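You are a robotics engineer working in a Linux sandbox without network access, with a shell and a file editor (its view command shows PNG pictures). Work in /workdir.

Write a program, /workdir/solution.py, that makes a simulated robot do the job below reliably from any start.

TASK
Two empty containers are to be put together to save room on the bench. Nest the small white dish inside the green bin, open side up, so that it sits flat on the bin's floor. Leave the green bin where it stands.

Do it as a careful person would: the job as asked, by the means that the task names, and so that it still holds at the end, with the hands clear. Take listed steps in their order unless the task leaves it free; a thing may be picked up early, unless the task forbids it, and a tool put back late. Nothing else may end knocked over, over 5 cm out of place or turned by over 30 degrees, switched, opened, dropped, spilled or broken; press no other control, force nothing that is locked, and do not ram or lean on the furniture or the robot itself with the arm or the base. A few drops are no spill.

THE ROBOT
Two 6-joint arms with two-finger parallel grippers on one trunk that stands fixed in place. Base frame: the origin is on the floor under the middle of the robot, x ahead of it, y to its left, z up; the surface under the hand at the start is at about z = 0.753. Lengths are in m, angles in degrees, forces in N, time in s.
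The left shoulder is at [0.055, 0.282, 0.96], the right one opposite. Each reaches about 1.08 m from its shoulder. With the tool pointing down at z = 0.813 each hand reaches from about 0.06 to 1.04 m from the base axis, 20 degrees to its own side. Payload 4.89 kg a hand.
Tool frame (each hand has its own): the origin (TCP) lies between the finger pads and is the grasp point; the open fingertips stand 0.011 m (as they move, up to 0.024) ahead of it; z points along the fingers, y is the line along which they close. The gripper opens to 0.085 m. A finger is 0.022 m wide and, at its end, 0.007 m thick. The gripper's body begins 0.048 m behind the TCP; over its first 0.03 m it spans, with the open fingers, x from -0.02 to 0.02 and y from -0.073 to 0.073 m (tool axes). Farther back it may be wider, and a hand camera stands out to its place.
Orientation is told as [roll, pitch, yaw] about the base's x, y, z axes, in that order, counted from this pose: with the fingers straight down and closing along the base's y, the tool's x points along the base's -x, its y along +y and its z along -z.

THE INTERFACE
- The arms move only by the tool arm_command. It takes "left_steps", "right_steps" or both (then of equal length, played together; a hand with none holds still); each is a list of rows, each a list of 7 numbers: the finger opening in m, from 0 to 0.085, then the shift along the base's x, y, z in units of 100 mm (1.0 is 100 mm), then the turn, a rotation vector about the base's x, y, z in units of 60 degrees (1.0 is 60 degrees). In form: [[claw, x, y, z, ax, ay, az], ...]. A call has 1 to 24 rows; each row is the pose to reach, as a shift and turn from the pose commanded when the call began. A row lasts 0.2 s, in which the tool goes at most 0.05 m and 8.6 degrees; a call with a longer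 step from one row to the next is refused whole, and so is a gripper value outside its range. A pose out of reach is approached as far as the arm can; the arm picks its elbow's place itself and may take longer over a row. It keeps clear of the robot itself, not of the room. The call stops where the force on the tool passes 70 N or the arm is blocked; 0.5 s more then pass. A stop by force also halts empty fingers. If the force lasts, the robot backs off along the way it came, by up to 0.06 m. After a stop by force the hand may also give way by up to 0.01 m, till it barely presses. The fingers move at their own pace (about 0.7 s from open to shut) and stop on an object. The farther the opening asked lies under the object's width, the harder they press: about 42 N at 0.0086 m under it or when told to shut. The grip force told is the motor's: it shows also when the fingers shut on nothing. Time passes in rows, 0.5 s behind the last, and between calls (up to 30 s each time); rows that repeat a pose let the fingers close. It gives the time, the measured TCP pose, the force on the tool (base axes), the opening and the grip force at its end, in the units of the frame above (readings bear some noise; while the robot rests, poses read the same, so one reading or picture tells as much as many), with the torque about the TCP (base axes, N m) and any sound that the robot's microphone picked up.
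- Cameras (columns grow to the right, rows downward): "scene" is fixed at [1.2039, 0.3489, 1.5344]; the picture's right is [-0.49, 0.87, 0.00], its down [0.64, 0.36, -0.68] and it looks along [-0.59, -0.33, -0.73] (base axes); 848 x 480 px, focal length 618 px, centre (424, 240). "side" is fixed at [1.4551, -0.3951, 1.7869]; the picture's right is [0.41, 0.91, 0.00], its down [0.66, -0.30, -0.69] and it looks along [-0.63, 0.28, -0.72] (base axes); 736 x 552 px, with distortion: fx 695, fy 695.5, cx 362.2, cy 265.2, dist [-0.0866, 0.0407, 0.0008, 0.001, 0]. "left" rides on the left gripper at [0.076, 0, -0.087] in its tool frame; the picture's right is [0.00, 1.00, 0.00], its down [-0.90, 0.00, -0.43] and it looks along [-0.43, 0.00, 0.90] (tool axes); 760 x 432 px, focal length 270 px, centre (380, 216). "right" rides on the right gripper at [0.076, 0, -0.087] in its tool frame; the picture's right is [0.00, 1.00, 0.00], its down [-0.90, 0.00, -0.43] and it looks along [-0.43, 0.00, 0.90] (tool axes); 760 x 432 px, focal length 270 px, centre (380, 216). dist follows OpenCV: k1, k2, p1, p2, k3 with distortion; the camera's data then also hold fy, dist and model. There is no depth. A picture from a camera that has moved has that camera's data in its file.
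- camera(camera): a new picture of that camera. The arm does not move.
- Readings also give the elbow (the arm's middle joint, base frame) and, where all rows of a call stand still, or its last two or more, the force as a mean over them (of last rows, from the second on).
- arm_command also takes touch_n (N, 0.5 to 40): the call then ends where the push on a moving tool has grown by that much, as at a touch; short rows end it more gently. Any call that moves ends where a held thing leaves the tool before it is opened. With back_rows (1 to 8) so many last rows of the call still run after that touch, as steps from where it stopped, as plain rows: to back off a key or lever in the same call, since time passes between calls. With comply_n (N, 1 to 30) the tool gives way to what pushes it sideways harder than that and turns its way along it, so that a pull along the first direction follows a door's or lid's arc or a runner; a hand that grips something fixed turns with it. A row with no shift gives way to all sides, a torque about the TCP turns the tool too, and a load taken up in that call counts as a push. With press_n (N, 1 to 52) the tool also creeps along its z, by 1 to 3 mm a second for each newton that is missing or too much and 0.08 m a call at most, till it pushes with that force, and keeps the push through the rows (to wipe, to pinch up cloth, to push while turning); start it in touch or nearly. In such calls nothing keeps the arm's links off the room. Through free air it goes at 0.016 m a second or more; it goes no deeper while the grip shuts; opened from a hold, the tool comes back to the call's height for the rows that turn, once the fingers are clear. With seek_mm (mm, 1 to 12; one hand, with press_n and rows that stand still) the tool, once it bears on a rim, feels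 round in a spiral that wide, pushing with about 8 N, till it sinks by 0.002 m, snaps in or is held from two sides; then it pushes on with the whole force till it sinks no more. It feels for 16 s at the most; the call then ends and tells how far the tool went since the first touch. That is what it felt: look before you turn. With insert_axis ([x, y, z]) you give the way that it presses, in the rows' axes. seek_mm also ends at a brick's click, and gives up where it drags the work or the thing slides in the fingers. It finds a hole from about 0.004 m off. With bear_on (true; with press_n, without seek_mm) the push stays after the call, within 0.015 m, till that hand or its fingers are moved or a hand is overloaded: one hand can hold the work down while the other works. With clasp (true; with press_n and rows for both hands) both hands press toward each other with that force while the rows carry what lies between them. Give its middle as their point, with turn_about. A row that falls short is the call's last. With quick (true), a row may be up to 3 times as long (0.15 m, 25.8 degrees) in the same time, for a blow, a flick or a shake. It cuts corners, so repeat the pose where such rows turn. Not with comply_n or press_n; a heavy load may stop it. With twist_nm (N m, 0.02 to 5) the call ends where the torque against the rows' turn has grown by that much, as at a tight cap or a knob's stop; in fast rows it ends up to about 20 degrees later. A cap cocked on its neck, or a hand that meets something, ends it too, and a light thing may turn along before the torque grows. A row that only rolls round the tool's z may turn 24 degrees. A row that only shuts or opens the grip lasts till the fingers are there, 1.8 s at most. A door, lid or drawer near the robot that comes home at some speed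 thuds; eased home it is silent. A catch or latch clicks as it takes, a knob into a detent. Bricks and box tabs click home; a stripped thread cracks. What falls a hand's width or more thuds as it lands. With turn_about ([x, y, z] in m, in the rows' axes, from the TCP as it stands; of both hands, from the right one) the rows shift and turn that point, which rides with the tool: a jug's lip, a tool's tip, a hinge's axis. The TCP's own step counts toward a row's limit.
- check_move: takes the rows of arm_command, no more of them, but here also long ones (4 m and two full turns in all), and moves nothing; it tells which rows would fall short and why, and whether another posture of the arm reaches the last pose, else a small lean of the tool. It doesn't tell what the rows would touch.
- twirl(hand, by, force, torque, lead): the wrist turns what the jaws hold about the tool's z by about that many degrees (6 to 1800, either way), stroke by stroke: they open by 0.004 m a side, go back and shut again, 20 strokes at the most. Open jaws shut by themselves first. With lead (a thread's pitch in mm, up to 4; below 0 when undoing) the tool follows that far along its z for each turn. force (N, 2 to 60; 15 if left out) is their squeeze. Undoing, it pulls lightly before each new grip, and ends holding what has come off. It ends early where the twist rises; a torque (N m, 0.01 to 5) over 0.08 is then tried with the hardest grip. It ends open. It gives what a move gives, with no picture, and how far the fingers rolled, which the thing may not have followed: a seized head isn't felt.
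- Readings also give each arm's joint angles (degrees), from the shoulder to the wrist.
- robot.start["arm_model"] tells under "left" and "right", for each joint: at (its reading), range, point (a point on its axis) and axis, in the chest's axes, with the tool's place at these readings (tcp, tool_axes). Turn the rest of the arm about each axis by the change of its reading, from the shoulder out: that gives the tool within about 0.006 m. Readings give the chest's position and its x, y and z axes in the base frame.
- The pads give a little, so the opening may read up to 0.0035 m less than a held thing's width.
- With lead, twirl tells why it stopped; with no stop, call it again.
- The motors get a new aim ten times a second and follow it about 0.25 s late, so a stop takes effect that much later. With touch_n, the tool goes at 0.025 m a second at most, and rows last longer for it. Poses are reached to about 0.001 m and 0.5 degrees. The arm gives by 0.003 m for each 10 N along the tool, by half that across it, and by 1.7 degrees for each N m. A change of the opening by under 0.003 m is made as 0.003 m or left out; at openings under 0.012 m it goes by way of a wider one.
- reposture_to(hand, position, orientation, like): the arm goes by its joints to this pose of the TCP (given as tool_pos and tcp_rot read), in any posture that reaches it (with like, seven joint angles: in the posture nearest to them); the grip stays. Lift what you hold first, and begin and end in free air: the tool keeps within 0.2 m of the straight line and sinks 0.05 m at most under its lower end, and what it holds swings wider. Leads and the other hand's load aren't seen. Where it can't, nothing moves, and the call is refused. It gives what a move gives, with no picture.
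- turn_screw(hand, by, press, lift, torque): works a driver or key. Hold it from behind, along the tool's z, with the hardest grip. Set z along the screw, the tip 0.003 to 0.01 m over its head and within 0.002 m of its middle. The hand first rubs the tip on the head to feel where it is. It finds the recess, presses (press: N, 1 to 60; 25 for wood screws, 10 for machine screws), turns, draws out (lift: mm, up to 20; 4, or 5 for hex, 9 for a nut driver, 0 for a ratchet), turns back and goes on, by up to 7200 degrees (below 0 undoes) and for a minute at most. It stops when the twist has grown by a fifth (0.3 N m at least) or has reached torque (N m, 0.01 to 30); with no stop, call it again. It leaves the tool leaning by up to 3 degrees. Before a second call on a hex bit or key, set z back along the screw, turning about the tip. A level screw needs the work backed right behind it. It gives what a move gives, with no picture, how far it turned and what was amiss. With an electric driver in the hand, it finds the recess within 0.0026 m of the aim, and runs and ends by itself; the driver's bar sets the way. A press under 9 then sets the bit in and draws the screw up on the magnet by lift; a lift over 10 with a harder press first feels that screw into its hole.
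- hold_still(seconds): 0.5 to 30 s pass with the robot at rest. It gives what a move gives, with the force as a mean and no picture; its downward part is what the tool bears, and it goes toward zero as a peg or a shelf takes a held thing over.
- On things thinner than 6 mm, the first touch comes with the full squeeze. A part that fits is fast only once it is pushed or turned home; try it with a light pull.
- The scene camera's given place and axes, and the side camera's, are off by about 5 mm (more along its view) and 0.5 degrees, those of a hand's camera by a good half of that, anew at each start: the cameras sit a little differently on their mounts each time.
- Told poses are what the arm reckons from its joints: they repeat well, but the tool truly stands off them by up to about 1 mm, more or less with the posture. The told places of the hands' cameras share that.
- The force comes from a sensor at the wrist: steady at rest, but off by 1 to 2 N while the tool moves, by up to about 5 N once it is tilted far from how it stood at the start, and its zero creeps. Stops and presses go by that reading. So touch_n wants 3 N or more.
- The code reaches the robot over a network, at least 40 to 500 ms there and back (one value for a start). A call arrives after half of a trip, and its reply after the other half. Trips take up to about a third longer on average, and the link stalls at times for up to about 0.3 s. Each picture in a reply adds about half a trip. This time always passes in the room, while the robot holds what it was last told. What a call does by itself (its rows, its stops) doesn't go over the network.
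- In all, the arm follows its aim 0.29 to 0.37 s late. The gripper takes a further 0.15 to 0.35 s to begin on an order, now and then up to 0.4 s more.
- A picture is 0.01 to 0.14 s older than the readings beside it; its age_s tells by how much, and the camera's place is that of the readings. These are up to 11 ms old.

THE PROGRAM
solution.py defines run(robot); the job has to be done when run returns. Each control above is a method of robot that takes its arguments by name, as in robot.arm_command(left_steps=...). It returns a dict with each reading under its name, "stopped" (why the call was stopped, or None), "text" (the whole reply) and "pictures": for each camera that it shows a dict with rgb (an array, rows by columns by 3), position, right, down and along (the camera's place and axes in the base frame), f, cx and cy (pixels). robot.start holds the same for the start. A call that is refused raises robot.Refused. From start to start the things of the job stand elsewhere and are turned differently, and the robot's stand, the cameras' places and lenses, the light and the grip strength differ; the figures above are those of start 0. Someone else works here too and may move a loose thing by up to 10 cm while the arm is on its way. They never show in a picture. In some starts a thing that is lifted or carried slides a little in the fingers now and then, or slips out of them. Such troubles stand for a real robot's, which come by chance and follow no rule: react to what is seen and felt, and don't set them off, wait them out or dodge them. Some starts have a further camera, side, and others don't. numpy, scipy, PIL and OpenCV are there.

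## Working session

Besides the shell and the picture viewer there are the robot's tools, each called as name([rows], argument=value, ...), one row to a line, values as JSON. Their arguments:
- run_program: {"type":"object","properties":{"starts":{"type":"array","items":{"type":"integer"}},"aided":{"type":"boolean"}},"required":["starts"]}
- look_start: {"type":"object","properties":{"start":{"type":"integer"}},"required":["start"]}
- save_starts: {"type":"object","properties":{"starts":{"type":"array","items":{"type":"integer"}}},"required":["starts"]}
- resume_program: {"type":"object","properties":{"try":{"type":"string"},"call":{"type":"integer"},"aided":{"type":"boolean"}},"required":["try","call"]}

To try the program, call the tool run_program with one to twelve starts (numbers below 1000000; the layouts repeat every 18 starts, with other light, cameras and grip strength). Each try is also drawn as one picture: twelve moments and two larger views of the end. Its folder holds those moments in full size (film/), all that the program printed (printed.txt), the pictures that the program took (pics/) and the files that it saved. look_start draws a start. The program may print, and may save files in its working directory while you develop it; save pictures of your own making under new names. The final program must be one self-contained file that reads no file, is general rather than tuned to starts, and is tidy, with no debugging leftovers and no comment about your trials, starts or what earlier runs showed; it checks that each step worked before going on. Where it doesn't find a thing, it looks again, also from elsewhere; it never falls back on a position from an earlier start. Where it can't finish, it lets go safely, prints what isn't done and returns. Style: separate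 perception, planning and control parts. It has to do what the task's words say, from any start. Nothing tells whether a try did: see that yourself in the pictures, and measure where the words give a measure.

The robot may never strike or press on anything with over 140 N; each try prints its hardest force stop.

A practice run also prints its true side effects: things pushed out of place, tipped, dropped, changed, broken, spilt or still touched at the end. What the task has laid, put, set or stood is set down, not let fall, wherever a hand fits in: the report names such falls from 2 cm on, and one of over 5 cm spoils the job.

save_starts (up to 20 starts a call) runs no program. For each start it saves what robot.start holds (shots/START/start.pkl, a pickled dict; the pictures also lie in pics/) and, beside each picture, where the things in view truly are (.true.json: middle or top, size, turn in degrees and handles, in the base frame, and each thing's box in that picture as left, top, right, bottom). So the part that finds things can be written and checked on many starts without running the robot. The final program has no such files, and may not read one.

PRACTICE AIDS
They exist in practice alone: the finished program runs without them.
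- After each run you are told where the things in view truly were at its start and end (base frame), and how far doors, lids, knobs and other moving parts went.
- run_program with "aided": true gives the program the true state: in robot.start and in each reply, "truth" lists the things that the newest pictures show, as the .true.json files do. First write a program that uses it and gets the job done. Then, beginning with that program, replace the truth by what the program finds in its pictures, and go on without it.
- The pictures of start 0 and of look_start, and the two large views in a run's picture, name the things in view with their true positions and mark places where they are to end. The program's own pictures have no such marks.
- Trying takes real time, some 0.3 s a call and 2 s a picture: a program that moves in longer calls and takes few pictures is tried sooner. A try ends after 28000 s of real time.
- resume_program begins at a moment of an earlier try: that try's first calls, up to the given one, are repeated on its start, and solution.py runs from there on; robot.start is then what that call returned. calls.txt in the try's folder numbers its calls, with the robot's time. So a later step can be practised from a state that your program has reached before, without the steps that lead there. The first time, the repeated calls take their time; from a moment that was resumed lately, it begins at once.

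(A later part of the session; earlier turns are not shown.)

```bash
cd /workdir; ls; cat build.sh; wc -l src/*; cat src/c_plan.py
```

```text
brief.sh
build.sh
core.py
data.py
ed.py
lib0.py
logm.py
mkscenes.py
mont.py
pics
reach.py
runs
scenes.pkl
shots
show.sh
sim.py
solution.py
src
src_v1
start0
survey.py
t1.py
t10.py
t11.py
t12.py
t13.py
t14.py
t15.py
t2.py
t3.py
t4.py
t5.py
t6.py
t7.py
t8.py
t9.py
tplan.py
tplan2.py
cd /workdir; cat src/a_head.py src/b_perc.py src/c_plan.py src/d_hand.py src/e_job.py > core.py; cp core.py solution.py
for x in "$@"; do cat src/$x.py >> solution.py; done; python3 -c "import ast;ast.parse(open('solution.py').read())"
  208 src/a_head.py
  439 src/b_perc.py
  459 src/c_plan.py
  108 src/d_hand.py
  236 src/e_job.py
   48 src/x_aided.py
   24 src/x_drag.py
   37 src/x_drop.py
   11 src/x_lift.py
   18 src/x_resume.py
   51 src/z_debug.py
 1639 total

# ------------------------------------------------------------------------------ planning

OPEN, SHUT = 0.085, 0.0
PINCH_OPENING = 0.018       # between the pads as they go down over the wall
RELEASE_OPENING = 0.013
TIP_HEIGHT = 0.0045         # of the lowest fingertip corner over the dish's underside
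LEANS = np.radians([0, 6, -6, 12, -12, 17, 22, -20, 28, -28, 36, -36, 44, -44, 52, -52, 60, -60])
MAX_PITCH = np.radians(54)  # of the tool from straight down
EASY_PITCH = np.radians(44)
# Tilts at which the dish may meet the ground: it settles open side up, or from the steepest onto its end.
SEAT_TILTS = np.radians([0, 8, 16, 24])
LAY_TILTS = np.radians([0, 15, 30, 45, 60, 74, 86])
STAYS_OVER = np.radians([180])
CARRY_Z = BENCH_Z + BIN.height + 0.014  # of the lowest point of the hand and its load
MIN_ROOM = 0.003
MAX_SPIN = np.radians(168)
MIN_SLACK = 0.004           # what is kept of the arm's full stretch
MIN_WRIST_Z = BENCH_Z + 0.175
MIN_BODY_Z = BENCH_Z + 0.04  # keeps the camera and the gripper's body off cords and other low things
BODY_CORNERS = np.array([[0.088, 0, -0.081], [-0.057, 0, -0.082]])
LOOK_Z = BENCH_Z + 0.225


class ArmModel:
    """Tells how near a tool pose brings an arm to its full stretch and to the end of its last joint."""

    def __init__(self, start, side):
        model = start["arm_model"][side]
        axes, origin = np.array(start["chest axes"]), np.array(start["chest position"])
        point = np.array(model["point"]) @ axes + origin
        tcp = np.array(model["tcp"]) @ axes + origin
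        across, forward, along = (np.array(model["axis"]) @ axes)[[1, 5, 6]]
        self.side = side
        self.base = point[0]
        self.tool_length = abs((point[5] - tcp) @ along)
        self.wrist_length = abs((point[6] - point[5]) @ forward)
        self.offset = (point[6] - self.base) @ across
        self.full_stretch = sum(np.linalg.norm(np.cross(point[b] - point[a], across)) for a, b in ((1, 3), (3, 4)))

    def _wrist(self, poses):
        along = poses[..., :3, 2]
        centre = poses[..., :3, 3] - self.tool_length * along - self.base
        radius = np.hypot(centre[..., 0], centre[..., 1])
        heading = np.arctan2(centre[..., 1], centre[..., 0]) - np.arcsin(self.offset / radius)
        across = np.stack([-np.sin(heading), np.cos(heading), 0 * heading], axis=-1)
        link = np.cross(along, across)
        link /= np.linalg.norm(link, axis=-1, keepdims=True)
        return centre - self.wrist_length * link - self.offset * across, link

    def slack(self, poses):
        return self.full_stretch - np.linalg.norm(self._wrist(poses)[0], axis=-1)

    def spin(self, poses):
        link = self._wrist(poses)[1]
        return np.arctan2(-(link * poses[..., :3, 1]).sum(-1), -(link * poses[..., :3, 0]).sum(-1))

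    def reaches(self, poses):
        wrist_z = np.minimum(self._wrist(poses)[0][..., 2] + self.base[2], poses[..., 2, 3] - self.tool_length * poses[..., 2, 2])
        body_z = (poses[..., 2, :3] @ BODY_CORNERS.T).min(axis=-1) + poses[..., 2, 3]
        return ((self.slack(poses) >= MIN_SLACK) & (np.abs(self.spin(poses)) <= MAX_SPIN)
                & (wrist_z >= MIN_WRIST_Z) & (body_z >= MIN_BODY_Z))

    def with_spin(self, pose, spin):
        return pose @ make_pose(np.zeros(3), turn(UP * (self.spin(pose) - spin)))


def free_path(arm, begin, end, count=40):
    """Tool poses from begin to end that turn the way the last joint allows."""
    swing = np.cross(begin[:3, 2], end[:3, 2])
    swing *= np.arccos(np.clip(begin[:3, 2] @ end[:3, 2], -1, 1)) / max(np.linalg.norm(swing), 1e-9)
    path = []
    for t in np.linspace(0, 1, count):
        pose = make_pose((1 - t) * begin[:3, 3] + t * end[:3, 3], turn(t * swing) @ begin[:3, :3])
        path.append(arm.with_spin(pose, (1 - t) * arm.spin(begin) + t * arm.spin(end)))
    return path


def look_pose(arm, target, yaw):
    """An upright tool pose over the target, or as near to that as the arm comes with ease."""
    pose = make_pose([target[0], target[1], LOOK_Z], turn(UP * yaw) @ TOOL_DOWN)
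    inward = (arm.base - pose[:3, 3]) * [1, 1, 0]
    while arm.slack(pose) < 0.012:
        pose = shifted(pose, 0.005 * inward / np.linalg.norm(inward))
    return pose


def shortfall(value, wanted):
    return np.maximum(1 - value / wanted, 0) ** 2


def reach_cost(arm, tools, shift):
    """Cost of tool poses that are come to from the shift away; infinite if out of reach."""
    raised = tools.copy()
    raised[..., :3, 3] += shift
    cost = shortfall(arm.slack(raised), 0.025) + shortfall(np.pi - np.abs(arm.spin(tools)), 0.7)
    return np.where(arm.reaches(tools) & arm.reaches(raised), cost, np.inf)


@dataclass
class Grasp:
    """A hold on the dish: the tool's pose in the dish's frame and the finger openings that go with it."""
    tool: np.ndarray
    cost: float = 0.0
    opening: float = PINCH_OPENING
    release: float = RELEASE_OPENING
    width: float = DISH.wall
    sag: float = 0.012      # how much lower than it seems the dish may hang

    @property
    def lean(self):
        return pitch_of(self.tool)

    @property
    def depth(self):
        """How far the fingertips reach down the dish's wall."""
        return DISH.height - lowest(self.tool, finger_points(self.width))

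    def load(self):
        """Points of the hand and the dish, in the tool frame."""
        return np.vstack([hand_points(self.release), transform(np.linalg.inv(self.tool), DISH_SHELL)])

    def touchdown(self, tilt):
        """The dish's pose as it meets the ground, against its pose at rest: tilted so that the tool leans less."""
        if tilt > np.pi / 2:
            return TURNED_OVER
        axis = np.cross(self.tool[:3, 2], -UP)
        pose = make_pose(np.zeros(3), turn(tilt * axis / max(np.linalg.norm(axis), 1e-9)))
        points = transform(pose, DISH_SHELL)
        foot = np.argmin(points[:, 2])
        return shifted(pose, DISH_SHELL[foot] - points[foot])

    def ways_down(self, tilts):
        """The tilts that keep the hand off the ground, each with the tool's pose against the dish's pose at rest."""
        tools = [(tilt, self.touchdown(tilt) @ self.tool) for tilt in tilts if tilt <= self.lean or tilt > np.pi / 2]
        return [(tilt, tool) for tilt, tool in tools
                if pitch_of(tool) < MAX_PITCH and lowest(tool, hand_points(self.width)) > 0.002]


def same_hold(a, b, tool):
    """Whether the dish hangs alike from the tool in both holds, apart from a slide straight down."""
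    moved = transform(tool @ np.linalg.inv(b.tool), DISH_SHELL) - transform(tool @ np.linalg.inv(a.tool), DISH_SHELL)
    return np.abs(moved[:, :2]).max() < 0.004 and np.ptp(moved[:, 2]) < 0.005


@lru_cache
def wall_pinches():
    """Grasps with one finger on each side of a wall, the least leaning first."""
    walls = [(sign * np.eye(3)[0], DISH.length, DISH.width) for sign in (1, -1)]
    walls += [(sign * np.eye(3)[1], DISH.width, DISH.length) for sign in (1, -1)]
    depth = DISH.height - TIP_HEIGHT
    grasps = []
    for lean, (normal, across, along), slide, flip in product(LEANS, walls, (0, -1, 1), (1, -1)):
        closing = flip * normal
        upright = np.column_stack([np.cross(closing, -UP), closing, -UP])
        rotation = upright @ turn([0, lean, 0])
        corner, slope = PAD_HALF_WIDTH * np.cos(lean), np.tan(abs(lean))
        covered = np.array([max(-corner, corner - depth / max(slope, 1e-9)), corner + depth * slope])
        play = min(along / 2 - DISH.corner - 0.003 - np.ptp(covered) / 2, 0.018)
        tip = normal * (across - DISH.wall) / 2 + upright[:, 0] * (np.sign(lean) * covered.mean() + slide * play)
        tip[2] = TIP_HEIGHT + PAD_HALF_WIDTH * abs(np.sin(lean))
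        cost = 0.6 * min((lean / np.radians(22)) ** 2, abs(lean) / np.radians(22)) + 0.25 * abs(slide)
        grasps.append(Grasp(make_pose(tip - tip_ahead(DISH.wall) * rotation[:, 2], rotation), cost))
    return sorted(grasps, key=lambda grasp: grasp.cost)


@lru_cache
def spanning_grasps():
    """Grasps across the dish's width, near one end, for a dish that stands on end or lies upside down."""
    pads = np.array([[x, 0, tip_ahead(DISH.width)] for x in (-PAD_HALF_WIDTH, PAD_HALF_WIDTH)])
    grasps = []
    for lean, end, flip in product(np.radians([65, 90, 112, 135, 157, 180]), (1, -1), (0, np.pi)):
        rotation = turn([0, end * lean, 0]) @ TOOL_DOWN @ turn(UP * flip)
        z = min(DISH.height / 2, DISH.height - 0.003 - (pads @ rotation[2]).max())
        grasps.append(Grasp(make_pose([end * 0.022, 0, z], rotation), 0.0, 0.078, OPEN, DISH.width, 0.04))
    return grasps


def standoff(dish, tool, opening):
    """The shift from a tool pose at the dish to where the hand waits clear of the dish and the bins."""
    direction = UP if abs(dish[2, 2]) > np.cos(np.radians(20)) else -tool[:3, 2]
    clear_z = max(CARRY_Z, transform(dish, DISH_SHELL)[:, 2].max() + 0.025)
    return direction * (clear_z - lowest(tool, hand_points(opening))) / direction[2]


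def raised_to_carry(tool, grasp):
    return shifted(tool, UP * (CARRY_Z - lowest(tool, grasp.load())))


def crowding(scene, points, away):
    """Cost of how near the points come to things on their way in from the shift away; infinite if too near."""
    room = min(scene.room(points + share * away) for share in (0, 0.15, 0.3, 0.45, 0.6, 0.8))
    if room < MIN_ROOM or points[:, 2].min() < scene.ground(middle_of(scene.dish)) + 0.002:
        return np.inf
    clutter = 0 if scene.clutter is None else 1.5 * shortfall(scene.clutter.room(points), 0.008)
    return 3 * shortfall(room, 0.018) + clutter


def pick_cost(arm, grasp, scene):
    tool = scene.dish @ grasp.tool
    if pitch_of(tool) > MAX_PITCH:
        return np.inf
    away = standoff(scene.dish, tool, grasp.opening)
    cost = max(reach_cost(arm, tool, away), reach_cost(arm, tool, raised_to_carry(tool, grasp)[:3, 3] - tool[:3, 3]))
    if np.isfinite(cost):
        cost += grasp.cost + 6 * max(pitch_of(tool) - EASY_PITCH, 0) + crowding(scene, transform(tool, hand_points(grasp.opening)), away)
        cost += 0.6 * sum(np.linalg.norm((tool - other)[:3, 3]) < 0.02 and angle_between(tool, other) < 0.35 for other in scene.failed)
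    return float(cost)


def carry_path(arm, grasp, begin, end):
    """Tool poses that carry the dish just over the bins, bowed towards the arm's base as far as the reach needs."""
    straight = np.array(free_path(arm, begin, end))
    straight[:, 2, 3] = CARRY_Z - (straight[:, 2, :3] @ grasp.load().T).min(axis=1)
    inward = (arm.base - begin[:3, 3]) * [1, 1, 0]
    bulge = np.sin(np.linspace(0, np.pi, len(straight)))[:, None] * inward / np.linalg.norm(inward)
    for bow in np.arange(0, 0.13, 0.015):
        path = straight.copy()
        path[:, :3, 3] += bow * bulge
        slack = arm.slack(path)
        if slack.min() >= min(MIN_SLACK, slack[0], slack[-1]):
            return list(path), bow
    return None, np.inf


SEATS = np.array([flat_pose(u, v, np.radians(quarter + skew), FLOOR_THICKNESS)
                  for u in np.linspace(-0.05, 0.05, 21) for v in np.linspace(-0.015, 0.015, 7)
                  for quarter in (0, 90, 180, 270) for skew in (-10, 0, 10)])


def delivery_costs(arm, tools, coming_from):
    return reach_cost(arm, tools, UP * (CARRY_Z - BENCH_Z)) + 0.12 * np.abs(arm.spin(tools) - arm.spin(coming_from))


def best_seat(arm, grasp, scene, coming_from):
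    """The tool's best pose for setting the dish on the bin's floor with this hold on it, and its cost."""
    best, bound = None, np.inf
    for tilt, tool in grasp.ways_down(SEAT_TILTS):
        if 8 * tilt < bound:
            load = np.vstack([transform(tool, grasp.load()), DISH_SHELL])
            low = load[load[:, 2] < BIN.height + MIN_ROOM]
            outline = low[cv2.convexHull(low[:, :2].astype(np.float32), returnPoints=False)[:, 0]]
            room = -BIN.distance(outline @ SEATS[:, :3, :3].transpose(0, 2, 1) + SEATS[:, None, :3, 3]).max(axis=1) - BIN.wall
            tools = scene.bin @ SEATS @ tool
            costs = 4 * shortfall(room, 0.02) + 8 * tilt + 6 * np.linalg.norm(SEATS[:, :2, 3], axis=1)
            costs = np.where(room >= 0.005, costs + delivery_costs(arm, tools, coming_from), np.inf)
            if costs.min() < bound:
                best, bound = tools[np.argmin(costs)], costs.min()
    return best, bound


@dataclass
class Spots:
    """Poses in which the dish may be laid on the bench, with a cost for each and the tilts to lay it at."""
    rests: np.ndarray
    costs: np.ndarray
    tilts: np.ndarray

    def best(self, arm, grasp, scene, coming_from):
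        """The tool's best pose for laying the dish down with this hold on it, and its cost."""
        best, bound, load = None, np.inf, grasp.load()
        for tilt, tool in grasp.ways_down(self.tilts):
            tools = self.rests @ tool
            costs = self.costs + 2 * np.sin(tilt) + delivery_costs(arm, tools, coming_from)
            for i in np.argsort(costs):
                if costs[i] >= bound:
                    break
                points = transform(tools[i], load)
                room = min(scene.room(points), scene.clutter.room(points))
                if room >= 0.005 and costs[i] + 3 * shortfall(room, 0.018) < bound:
                    best, bound = tools[i], costs[i] + 3 * shortfall(room, 0.018)
        return best, bound


def free_spots(arms, scene, count=120):
    """Bare places near the dish from which the arm that serves the bin takes it with ease."""
    server = max(arms, key=lambda arm: arm.slack(make_pose(scene.bin[:3, 3], TOOL_DOWN)))
    steps = np.arange(-0.24, 0.241, 0.02)
    rests, costs = [], []
    for dx, dy in product(steps, steps):
        place = np.array([scene.dish[0, 3] + dx, scene.dish[1, 3] + dy, BENCH_Z])
        slack = server.slack(make_pose(place + UP * 0.1, TOOL_DOWN))
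        if slack < -0.06 or scene.ground(place) > BENCH_Z or scene.clutter.room(place[None]) < DISH.width / 2:
            continue
        for yaw in yaw_of(scene.bin) + np.radians([0, 45, 90, 135]):
            points = transform(flat_pose(*place[:2], yaw), DISH_SHELL)
            room = min(scene.room(points), scene.clutter.room(points))
            if room > 0.012:
                rests += [flat_pose(*place[:2], yaw + half) for half in (0, np.pi)]
                costs += [4 * np.hypot(dx, dy) + 2 * shortfall(room, 0.04) + 2 * shortfall(slack + 0.06, 0.08)] * 2
    order = np.argsort(costs)[:2 * count]
    return Spots(np.reshape(rests, (-1, 4, 4))[order], np.array(costs)[order], LAY_TILTS)


@dataclass
class Carry:
    """Who takes the dish how, and where to: into the bin, or first to one of the spots on the bench."""
    arm: ArmModel
    grasp: Grasp
    cost: float
    spots: Spots = None

    def destination(self, grasp, scene, coming_from):
        """The tool's pose for setting the dish down with the hold that it has now, and its cost."""
        choose = best_seat if self.spots is None else self.spots.best
        return choose(self.arm, grasp, scene, coming_from)


def possible_picks(arm_costs, grasps, scene):
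    picks = [Carry(arm, grasp, extra + pick_cost(arm, grasp, scene)) for (arm, extra), grasp in product(arm_costs, grasps)]
    return sorted((pick for pick in picks if np.isfinite(pick.cost)), key=lambda pick: pick.cost)


def best_carry(picks, scene, spots=None, bound=np.inf):
    """The cheapest way to take the dish to the bin, or to one of the spots; None if none is under the bound."""
    best = None
    for pick in picks[:60]:
        if pick.cost + (0 if spots is None else spots.costs.min(initial=np.inf)) >= bound:
            break
        carry = replace(pick, spots=spots)
        tool = scene.dish @ carry.grasp.tool
        goal, cost = carry.destination(carry.grasp, scene, tool)
        carry.cost += cost
        if carry.cost < bound:
            carry.cost += 8 * carry_path(carry.arm, carry.grasp, tool, goal)[1]
        if carry.cost < bound:
            best, bound = carry, carry.cost
    return best


def turning_spots(arm_costs, scene, spots):
    """The spots as places for an upside-down dish, with the cost of taking it from there so that it can be turned up."""
    grasps = [grasp for grasp in spanning_grasps() if grasp.ways_down(LAY_TILTS)]
    picks = [possible_picks(arm_costs, grasps, replace(scene, dish=rest @ TURNED_OVER)) for rest in spots.rests]
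    return Spots(spots.rests, spots.costs + [found[0].cost if found else np.inf for found in picks], STAYS_OVER)


@dataclass
class Stroke:
    """The shut fingers come down to a pose and move level: pressing on the dish's top, or pushing its side."""
    arm: ArmModel
    tool: np.ndarray
    shift: np.ndarray
    pressing: bool
    cost: float


def best_stroke(arm_costs, scene, target, shift, inward):
    """The best way to move the fingertips by the shift, from a target on a face of the dish; else None."""
    pressing = inward[2] < 0
    heading = shift if pressing else inward
    yaws = np.arctan2(heading[1], heading[0]) + np.radians([0, 90, 180, 270])
    leans = [lean for lean in product(np.radians([0, 12, -12, 24, -24, 36, -36]), repeat=2) if np.hypot(*lean) < EASY_PITCH]
    best = None
    for lean, (arm, extra), yaw in product(sorted(leans, key=np.linalg.norm), arm_costs, yaws):
        if best and np.hypot(*lean) >= best.cost:
            break
        rotation = turn(UP * yaw) @ TOOL_DOWN @ turn([*lean, 0])
        points = hand_points(SHUT) @ rotation.T
        tip = points[points[:, 2] < points[:, 2].min() + (0.001 if pressing else 0.012)]
        anchor = np.array([*tip[:, :2].mean(axis=0), tip[:, 2].min()])
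        anchor += inward * ((tip - anchor) @ inward).max()
        tool = make_pose(target - anchor, rotation)
        rise = UP * (CARRY_Z + 0.01 - min(target[2], CARRY_Z))
        ends = np.array([tool, shifted(tool, shift)])
        cost = extra + np.hypot(*lean) + reach_cost(arm, ends, rise).mean()
        if np.isfinite(cost):
            cost += np.mean([crowding(scene, points + end[:3, 3], rise) for end in ends])
        if cost < (best.cost if best else np.inf):
            best = Stroke(arm, tool, shift, pressing, cost)
    return best


def plan_tipping(arm_costs, scene):
    """Tip a standing dish onto its underside by drawing its top edge that way, if there is room."""
    tilt = tilt_of(scene.dish)
    if not np.radians(72) < tilt < np.radians(165):
        return None
    points = transform(scene.dish, DISH_SHELL)
    height = np.ptp(points[:, 2])
    foot, top = points[points[:, 2] < points[:, 2].min() + 0.01], points[points[:, 2] > points[:, 2].max() - 0.004]
    forward = -scene.dish[:3, 2] * [1, 1, 0] / np.sin(tilt)
    swept = np.vstack([foot + forward * share * height for share in np.linspace(0.1, 1, 19)])
    if scene.room(swept[:len(swept) * 2 // 3]) < 0.002 or scene.clutter.room(swept) < 0.002:
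        return None
    target = np.array([*top[:, :2].mean(axis=0), top[:, 2].max()])
    return best_stroke(arm_costs, scene, target, forward * height * (0.55 - np.cos(tilt)), -UP)


def plan_drawing_in(arm_costs, scene):
    """Push a leaning or standing dish along its foot towards the robot, where it is easier to take, if there is room."""
    if tilt_of(scene.dish) < np.radians(20):
        return None
    inward = np.cross(UP, scene.dish[:3, 2]) / np.sin(tilt_of(scene.dish))
    inward *= -np.sign(inward @ middle_of(scene.dish))
    points = transform(scene.dish, DISH_SHELL_FINE)
    low = points[np.abs(points[:, 2] - points[:, 2].min() - 0.016) < 0.004]
    contact = low.mean(axis=0) + inward * ((low - low.mean(axis=0)) @ inward).min()
    shift = 0.06 * inward
    if scene.clutter.room(points + shift) < 0.003 or overlap(points + shift, scene.bins) > 0.008:
        return None
    return best_stroke(arm_costs, scene, contact - 0.005 * inward, shift, inward)


def slide_of(dish, contact, shift, count=8):
    """The poses that a flat dish goes through while a point of it is pushed by the shift."""
    poses, step = [dish], shift / count
    for point in contact + np.arange(count)[:, None] * step:
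        lever = (point - middle_of(poses[-1])) * [1, 1, 0]
        spin = UP * np.cross(lever, step)[2] / (lever @ lever + (DISH.length / 2) ** 2)
        poses.append(make_pose(point + step, turn(spin)) @ make_pose(-point) @ poses[-1])
    return poses[1:]


def plan_shove(arm_costs, scene):
    """Push an upside-down dish to where the fingers can span it, or at least away from the bins."""
    def effort(dish):
        ends = [transform(dish, np.array([[end * DISH.length / 2, 0, 0]])) for end in (1, -1)]
        picks = possible_picks(arm_costs, spanning_grasps(), replace(scene, dish=dish))
        return picks[0].cost if picks else 10 - 40 * max(scene.room(end) for end in ends)

    options = []
    faces = [(sign * np.eye(3)[axis], size) for sign in (1, -1) for axis, size in enumerate((DISH.length, DISH.width))]
    for (normal, size), offset, slant, distance in product(faces, (0, -0.018, 0.018), np.radians([0, -33, 33]), (0.025, 0.045)):
        contact = transform(scene.dish, normal * size / 2 + np.cross(UP, normal) * offset + DISH_MIDDLE)
        inward = -scene.dish[:3, :3] @ normal * [1, 1, 0]
        shift = turn(UP * slant) @ inward * distance
        poses = slide_of(scene.dish, contact, shift)
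        points = np.vstack([transform(pose, DISH_SHELL) for pose in poses])
        if scene.clutter.room(points) > 0.003 and overlap(points, scene.bins) < 0.004:
            options.append((effort(poses[-1]) + 5 * distance + abs(slant) + 20 * abs(offset), contact, inward, shift))
    for _, contact, inward, shift in sorted(options, key=lambda option: option[0])[:30]:
        stroke = best_stroke(arm_costs, scene, contact - 0.004 * inward, shift + 0.004 * inward, inward)
        if stroke:
            return stroke
    return None


DETOUR_COST = 2.5


def make_plan(arm_costs, scene):
    """The best next move of the dish, or None. Each arm comes with a cost for using it."""
    pinches = possible_picks(arm_costs, wall_pinches(), scene)
    direct = best_carry(pinches, scene)
    if scene.clutter is None or (direct and direct.cost < pinches[0].cost + DETOUR_COST / 2):
        return direct
    tipping = plan_tipping(arm_costs, scene)
    if tipping:
        return tipping
    spots = free_spots([arm for arm, _ in arm_costs], scene)
    spans = possible_picks(arm_costs, spanning_grasps(), scene) if tilt_of(scene.dish) > np.radians(60) else []
    picks = sorted(pinches + spans, key=lambda pick: pick.cost)
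    detour = best_carry(picks, scene, spots, direct.cost - DETOUR_COST * (1 + scene.detours) if direct else np.inf)
    if detour or direct:
        return detour or direct
    if tilt_of(scene.dish) < np.radians(150):
        return plan_drawing_in(arm_costs, scene) or plan_tipping(arm_costs, replace(scene, dish=scene.dish @ TURNED_OVER))
    return (spans and best_carry(spans, scene, turning_spots(arm_costs, scene, spots))) or plan_shove(arm_costs, scene)
```

```bash
cd /workdir; cat src/e_job.py; cat src/d_hand.py
```

```text
MAX_ROUNDS = 24
SWITCH_COST = 0.3
LOOK_YAWS = np.radians([-65, 0, 65])
WHOLE_BENCH = (np.array([0.72, 0.0]), 0.45)
SWEEP = [(0.82, 0.0), (0.80, -0.2), (0.80, 0.2), (0.60, -0.1), (0.60, 0.15)]


class Job:
    """Look, plan, move the dish and look again, till it lies nested."""

    def __init__(self, robot):
        self.robot = robot
        self.hands = {side: Hand(robot, side) for side in ("right", "left")}
        self.hand = self.hands["right"]
        self.scene = Scene()
        self.switch_cost = 0.0
        self.regrips = 0

    def run(self):
        """Gives None when the job is done, else what is amiss."""
        self.glance(self.robot.start["pictures"])
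        if self.scene.dish is not None and self.scene.bin is not None:
            self.plan()
        for hand in self.hands.values():
            if hand is not self.hand:
                hand.park()
        trouble, misses = None, 0
        for _ in range(MAX_ROUNDS):
            trouble = self.survey(misses)
            if trouble:
                misses += 1
                if misses > len(SWEEP):
                    break
                continue
            misses = 0
            if self.scene.nested():
                return None
            looked_with = self.hand
            plan = self.plan()
            trouble = "the dish does not lie flat in the bin"
            if plan is None:
                return trouble + ", and there is no safe way to take it there"
            if self.hand is not looked_with:
                continue
            if isinstance(plan, Stroke):
                self.stroke(plan)
            elif self.pick(plan):
                self.place(plan)
            self.switch_cost = SWITCH_COST
        return trouble

    def plan(self):
        """Plan the next move and change hands if the other one does it better."""
        costs = [(hand.model, 0 if hand is self.hand else self.switch_cost) for hand in self.hands.values()]
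        plan = make_plan(costs, self.scene)
        if plan is not None and plan.arm.side != self.hand.side:
            self.hand.park()
            self.hand = self.hands[plan.arm.side]
        self.switch_cost += SWITCH_COST
        return plan

    def glance(self, pictures=None):
        """Rough places of the things, from the fixed cameras."""
        names = [name for name in ("scene", "side") if name in self.robot.start["pictures"]]
        pictures = pictures or {name: self.robot.camera(camera=name)["pictures"][name] for name in names}
        views = [View(pictures[name]) for name in names]
        for name, tub, colour, least in (("bin", BIN, "green", 0.6), ("red_bin", BIN, "red", 0.45), ("dish", DISH, "white", 0.7)):
            fit = max((find_level(view, tub, colour, BENCH_Z, WHOLE_BENCH) for view in views), key=lambda fit: fit.quality)
            if fit.quality > least:
                setattr(self.scene, name, levelled(fit.pose))

    def survey(self, misses):
        """Find the bins and the dish with the hand camera. Gives what was not found, if anything."""
        hand, scene = self.hand, self.scene
        if misses == 1:
            hand.park()
            self.glance()
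        known = [pose[:2, 3] for pose in (scene.bin, scene.dish) if pose is not None]
        target = np.mean(known, axis=0) if known and misses < 2 else np.array(SWEEP[max(misses - 1, 0)])
        area = (target, 0.36)
        yaws = LOOK_YAWS if hand.model.spin(hand.aim) < 0 else LOOK_YAWS[::-1]
        views, tools = zip(*[(hand.look_from(look_pose(hand.model, target, yaw)), hand.pose) for yaw in yaws])
        views = list(views)
        if not hand.calibrated:
            hand.calibrate(views, tools, area)
        bin_pose = find_level_tub(views, BIN, "green", BENCH_Z, area, least=0.55)
        if bin_pose is None:
            return "the green bin was not found"
        scene.bin = bin_pose
        red_bin = find_level_tub(views, BIN, "red", BENCH_Z, area, least=0.45)
        scene.red_bin = scene.red_bin if red_bin is None else red_bin
        dish = find_lying_dish(views, scene, area)
        if dish is None:
            views += [hand.look_from(look_pose(hand.model, target + [0, side * 0.13], 0)) for side in (-1, 1)]
            dish = find_fallen_dish(views, scene, area)
        if dish is None:
            return "the white dish was not found"
        scene.dish = dish
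        scene.clutter = Clutter(views, scene, area)
        return None

    def dish_still_there(self, tolerance):
        """Look at the dish from close by, unless a bin hides it. Takes up a small change of its place; False after a large one."""
        scene, view = self.scene, self.hand.look()
        if visible(view, transform(scene.dish, DISH_SHELL), scene.bins).mean() < 0.3:
            return True
        if tilt_of(scene.dish) > LEVEL_TILT:
            return shows_dish(view, scene.dish, scene.bins)
        fit = fit_rim([view], DISH, "white", scene.dish, bins=scene.bins)
        shift = (fit.pose[:3, 3] - scene.dish[:3, 3]) * [1, 1, 0]
        yaw = yaw_of(np.linalg.inv(scene.dish) @ fit.pose)
        if fit.found < 0.3 or np.linalg.norm(shift) + 0.03 * abs(yaw) > tolerance:
            return False
        if fit.good:
            scene.dish = shifted(scene.dish, shift) @ flat_pose(0, 0, yaw, 0)
        return fit.good or shows_dish(view, scene.dish, scene.bins)

    def pick(self, plan):
        """Take hold of the dish, looking at each stage since it may be moved meanwhile."""
        hand, scene, grasp = self.hand, self.scene, plan.grasp
        away = standoff(scene.dish, scene.dish @ grasp.tool, grasp.opening)
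        hand.opening = grasp.opening
        guard = {"touch_n": GUARD_FORCE} if pitch_of(scene.dish @ grasp.tool) > np.radians(40) else {}
        there = hand.go(shifted(scene.dish @ grasp.tool, away), **guard)
        for share, tolerance in ((0.4, 0.009), (0.0, 0.006)):
            there = (there and self.dish_still_there(tolerance)
                     and hand.feel_towards(shifted(scene.dish @ grasp.tool, share * away)))
        if there and self.dish_still_there(0.005):
            hand.set_fingers(SHUT)
            if hand.holds(grasp.width):
                return True
            hand.set_fingers(grasp.opening)
        scene.failed += (scene.dish @ grasp.tool,)
        hand.back_off(away)
        return False

    def stroke(self, plan):
        """Tip or push the dish with the shut fingers; the next look tells what came of it."""
        hand = self.hand
        hand.opening = SHUT
        clear_z = max(CARRY_Z, transform(self.scene.dish, DISH_SHELL)[:, 2].max() + 0.015)
        above = shifted(plan.tool, UP * (clear_z - lowest(plan.tool, hand_points(SHUT))))
        if hand.go(above) and self.dish_still_there(0.009):
            if not plan.pressing:
                if hand.feel_towards(plan.tool):
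                    hand.feel_towards(shifted(plan.tool, plan.shift), GUARD_FORCE)
            elif not hand.feel_towards(shifted(plan.tool, -UP * 0.008)):
                hand.draw(plan.shift)
        hand.back_off(UP)

    def hold_now(self, view, grasp):
        """The hold on the dish as the picture shows it: it can slide and turn between the pads."""
        if grasp.lean > np.radians(45):
            return grasp
        closing = np.abs(grasp.tool[:3, 1])
        play = np.concatenate([0.01 - 0.009 * closing, 0.01 + 0.2 * closing])
        guess = self.hand.pose @ np.linalg.inv(grasp.tool)
        fit = fit_rim([view], DISH, "white", guess, play, (0.010, 0.005, 0.003, 0.002), self.scene.bins)
        if fit.found < 0.65 or fit.seen < 0.3:
            return grasp
        return replace(grasp, tool=np.linalg.inv(fit.pose) @ self.hand.pose)

    def bin_now(self, view, grasp):
        """The green bin's pose as the picture shows it past the held dish; None if it isn't about where it stood."""
        view.cover(transform(self.hand.pose @ np.linalg.inv(grasp.tool), DISH_SHELL))
        fit = fit_rim([view], BIN, "green", self.scene.bin)
        return levelled(fit.pose) if fit.found > 0.55 and fit.seen > 0.25 else None

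    def place(self, plan):
        """Carry the held dish to where the plan says and set it down; else put it back. Ends with an empty hand."""
        hand, scene, grasp = self.hand, self.scene, plan.grasp
        origin = hand.aim
        hand.rise_to(raised_to_carry(origin, grasp)[2, 3])
        if hand.holds(grasp.width):
            grasp = self.hold_now(hand.look(), grasp)
            if grasp.depth < 0.008 and tilt_of(scene.dish) < LEVEL_TILT and self.regrips < 2:
                self.regrips += 1
            elif self.deliver(plan, grasp):
                scene.detours += plan.spots is not None
                self.release(grasp)
                return
            elif hand.holds(grasp.width):
                scene.failed += (origin,)
        if hand.holds(grasp.width):
            hand.rise_to(raised_to_carry(hand.aim, grasp)[2, 3])
            hand.follow(carry_path(hand.model, grasp, hand.aim, origin)[0] or [raised_to_carry(origin, grasp)], CARRY_STEP)
        if hand.holds(grasp.width):
            self.lower(grasp)
        self.release(grasp)

    def release(self, grasp):
        """Open the fingers, withdraw, and note where to look for the dish next."""
        self.scene.dish = self.hand.aim @ np.linalg.inv(grasp.tool)
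        self.hand.set_fingers(grasp.release)
        self.hand.back_off(UP)

    def lower(self, grasp):
        """Go straight down till the held dish touches. Tells whether that was on the ground."""
        hand = self.hand
        ground = self.scene.ground(middle_of(hand.aim @ np.linalg.inv(grasp.tool)))
        hand.feel_towards(shifted(hand.aim, UP * (ground - 0.004 - lowest(hand.aim, grasp.load()))))
        return lowest(hand.pose, grasp.load()) < ground + grasp.sag

    def deliver(self, plan, grasp):
        """Tells whether the held dish came to rest where it should go."""
        hand, scene = self.hand, self.scene
        for _ in range(6):
            goal = plan.destination(grasp, scene, hand.aim)[0]
            path = None if goal is None else carry_path(hand.model, grasp, hand.aim, goal)[0]
            if path is None:
                return False
            arrived = hand.follow(path, CARRY_STEP)
            if not hand.holds(grasp.width):
                return False
            view = hand.look()
            held = self.hold_now(view, grasp)
            bin_pose = self.bin_now(view, held) if plan.spots is None else scene.bin
            if bin_pose is None:
                self.glance()
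            else:
                steady = distance_between(bin_pose, scene.bin, BIN) < 0.004 and same_hold(held, grasp, goal)
                scene.bin, grasp = bin_pose, held
                if arrived and steady:
                    landed = self.lower(grasp)
                    if not hand.holds(grasp.width):
                        return False
                    if landed:
                        return True
                    hand.rise_to(raised_to_carry(hand.aim, grasp)[2, 3])
        return False


def run(robot):
    trouble = Job(robot).run()
    print(f"Not done: {trouble}." if trouble else "Done: the white dish lies flat in the green bin, open side up.")

# ------------------------------------------------------------------------------- control

ROWS_PER_CALL = 20
CARRY_STEP = 0.02
TOUCH_FORCE, GUARD_FORCE = 4.0, 12.0


class Hand:
    """Moves one arm along tool poses and keeps its latest readings."""

    def __init__(self, robot, side):
        self.robot, self.side = robot, side
        self.model = ArmModel(robot.start, side)
        self.reading = robot.start
        self.aim = self.pose
        self.aside = shifted(self.aim, [-0.03, np.sign(self.model.base[1]) * 0.15, 0])
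        self.opening = OPEN
        self.camera_shift = np.zeros(3)
        self.calibrated = False

    @property
    def pose(self):
        rotation = Rotation.from_euler("xyz", self.reading[f"{self.side}_tcp_rot"], degrees=True)
        return make_pose(self.reading[f"{self.side}_tool_pos"], rotation.as_matrix() @ TOOL_DOWN)

    def _play(self, poses, **options):
        """One call, one row a pose. Tells whether it ran to its end and got there."""
        rows = [[self.opening, *(pose[:3, 3] - self.aim[:3, 3]) / 0.1,
                 *Rotation.from_matrix(pose[:3, :3] @ self.aim[:3, :3].T).as_rotvec(degrees=True) / 60]
                for pose in poses]
        try:
            self.reading = self.robot.arm_command(**{f"{self.side}_steps": np.array(rows).tolist()}, **options)
        except self.robot.Refused:
            return False
        miss = np.linalg.norm(self.pose[:3, 3] - poses[-1][:3, 3])
        arrived = not self.reading["stopped"] and miss < 0.005 and angle_between(self.pose, poses[-1]) < 0.05
        self.aim = poses[-1] if arrived and "press_n" not in options else self.pose
        return arrived

    def follow(self, path, step=0.04, **options):
        """Go through the poses in rows no longer than the step: gently at both ends, and guarded from low down."""
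        if lowest(self.aim, hand_points(self.opening)) < CARRY_Z - 0.005:
            options.setdefault("touch_n", GUARD_FORCE)
        path = [self.aim, *path]
        places = np.array([pose[:3, 3] for pose in path])
        lengths = [max(np.linalg.norm(b[:3, 3] - a[:3, 3]) / step, angle_between(a, b) / np.radians(7.5), 1e-6)
                   for a, b in zip(path, path[1:])]
        marks = np.concatenate([[0], np.cumsum(lengths)])
        count = int(np.ceil(marks[-1])) + 2
        pace = np.minimum(np.minimum(np.arange(1, count + 1), np.arange(count, 0, -1)), 2.5)
        times = np.minimum(np.cumsum(pace) / pace.sum() * marks[-1], marks[-1])
        rotations = Slerp(marks, Rotation.from_matrix([pose[:3, :3] for pose in path]))(times).as_matrix()
        poses = [make_pose([np.interp(t, marks, axis) for axis in places.T], rotation)
                 for t, rotation in zip(times, rotations)]
        return all(self._play(poses[i:i + ROWS_PER_CALL], **options) for i in range(0, count, ROWS_PER_CALL))

    def go(self, pose, **options):
        return self.follow(free_path(self.model, self.aim, pose), **options)

    def feel_towards(self, pose, force=TOUCH_FORCE):
        """A slow straight move that ends where it meets that force. Tells whether it got there."""
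        return self.follow([pose], step=0.004, touch_n=force)

    def draw(self, shift):
        """Move level while pressing lightly down."""
        steps = int(np.linalg.norm(shift) / 0.005) + 1
        self._play([shifted(self.aim, shift * t) for t in np.linspace(0, 1, steps + 1)], press_n=5.0, insert_axis=[0, 0, -1])

    def rise_to(self, z, step=0.02):
        return self.aim[2, 3] >= z or self.follow([shifted(self.aim, UP * (z - self.aim[2, 3]))], step=step)

    def set_fingers(self, opening):
        self.opening = opening
        self._play([self.aim] * 5)

    def holds(self, width):
        return self.opening == SHUT and width / 2 < self.reading[f"{self.side}_finger_gap"] < width + 0.004

    def back_off(self, shift):
        """Withdraw along the shift till the fingers are over the bins."""
        rise = CARRY_Z + 0.01 - lowest(self.aim, hand_points(self.opening))
        if rise > 0:
            self.follow([shifted(self.aim, shift * rise / shift[2])], step=0.015)

    def park(self):
        self.back_off(UP)
        self.go(self.aside)

    def look(self):
        picture = self.robot.camera(camera=self.side)["pictures"][self.side]
        gap = min(max(self.reading[f"{self.side}_finger_gap"], SHUT), OPEN)
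        view = View(picture, [transform(self.pose, part.reshape(-1, 3)) for part in finger_parts(gap)])
        view.position += self.pose[:3, :3] @ self.camera_shift
        return view

    def look_from(self, pose):
        self.opening = OPEN if self.aim[2, 3] > LOOK_Z - 0.05 else self.opening
        self.go(pose)
        return self.look()

    def calibrate(self, views, tools, area):
        """Measure how the camera sits on its mount and correct the views by that."""
        shift = camera_shift(views, tools, area)
        if shift is not None:
            self.camera_shift, self.calibrated = shift, True
            for view, tool in zip(views, tools):
                view.position += tool[:3, :3] @ shift
```

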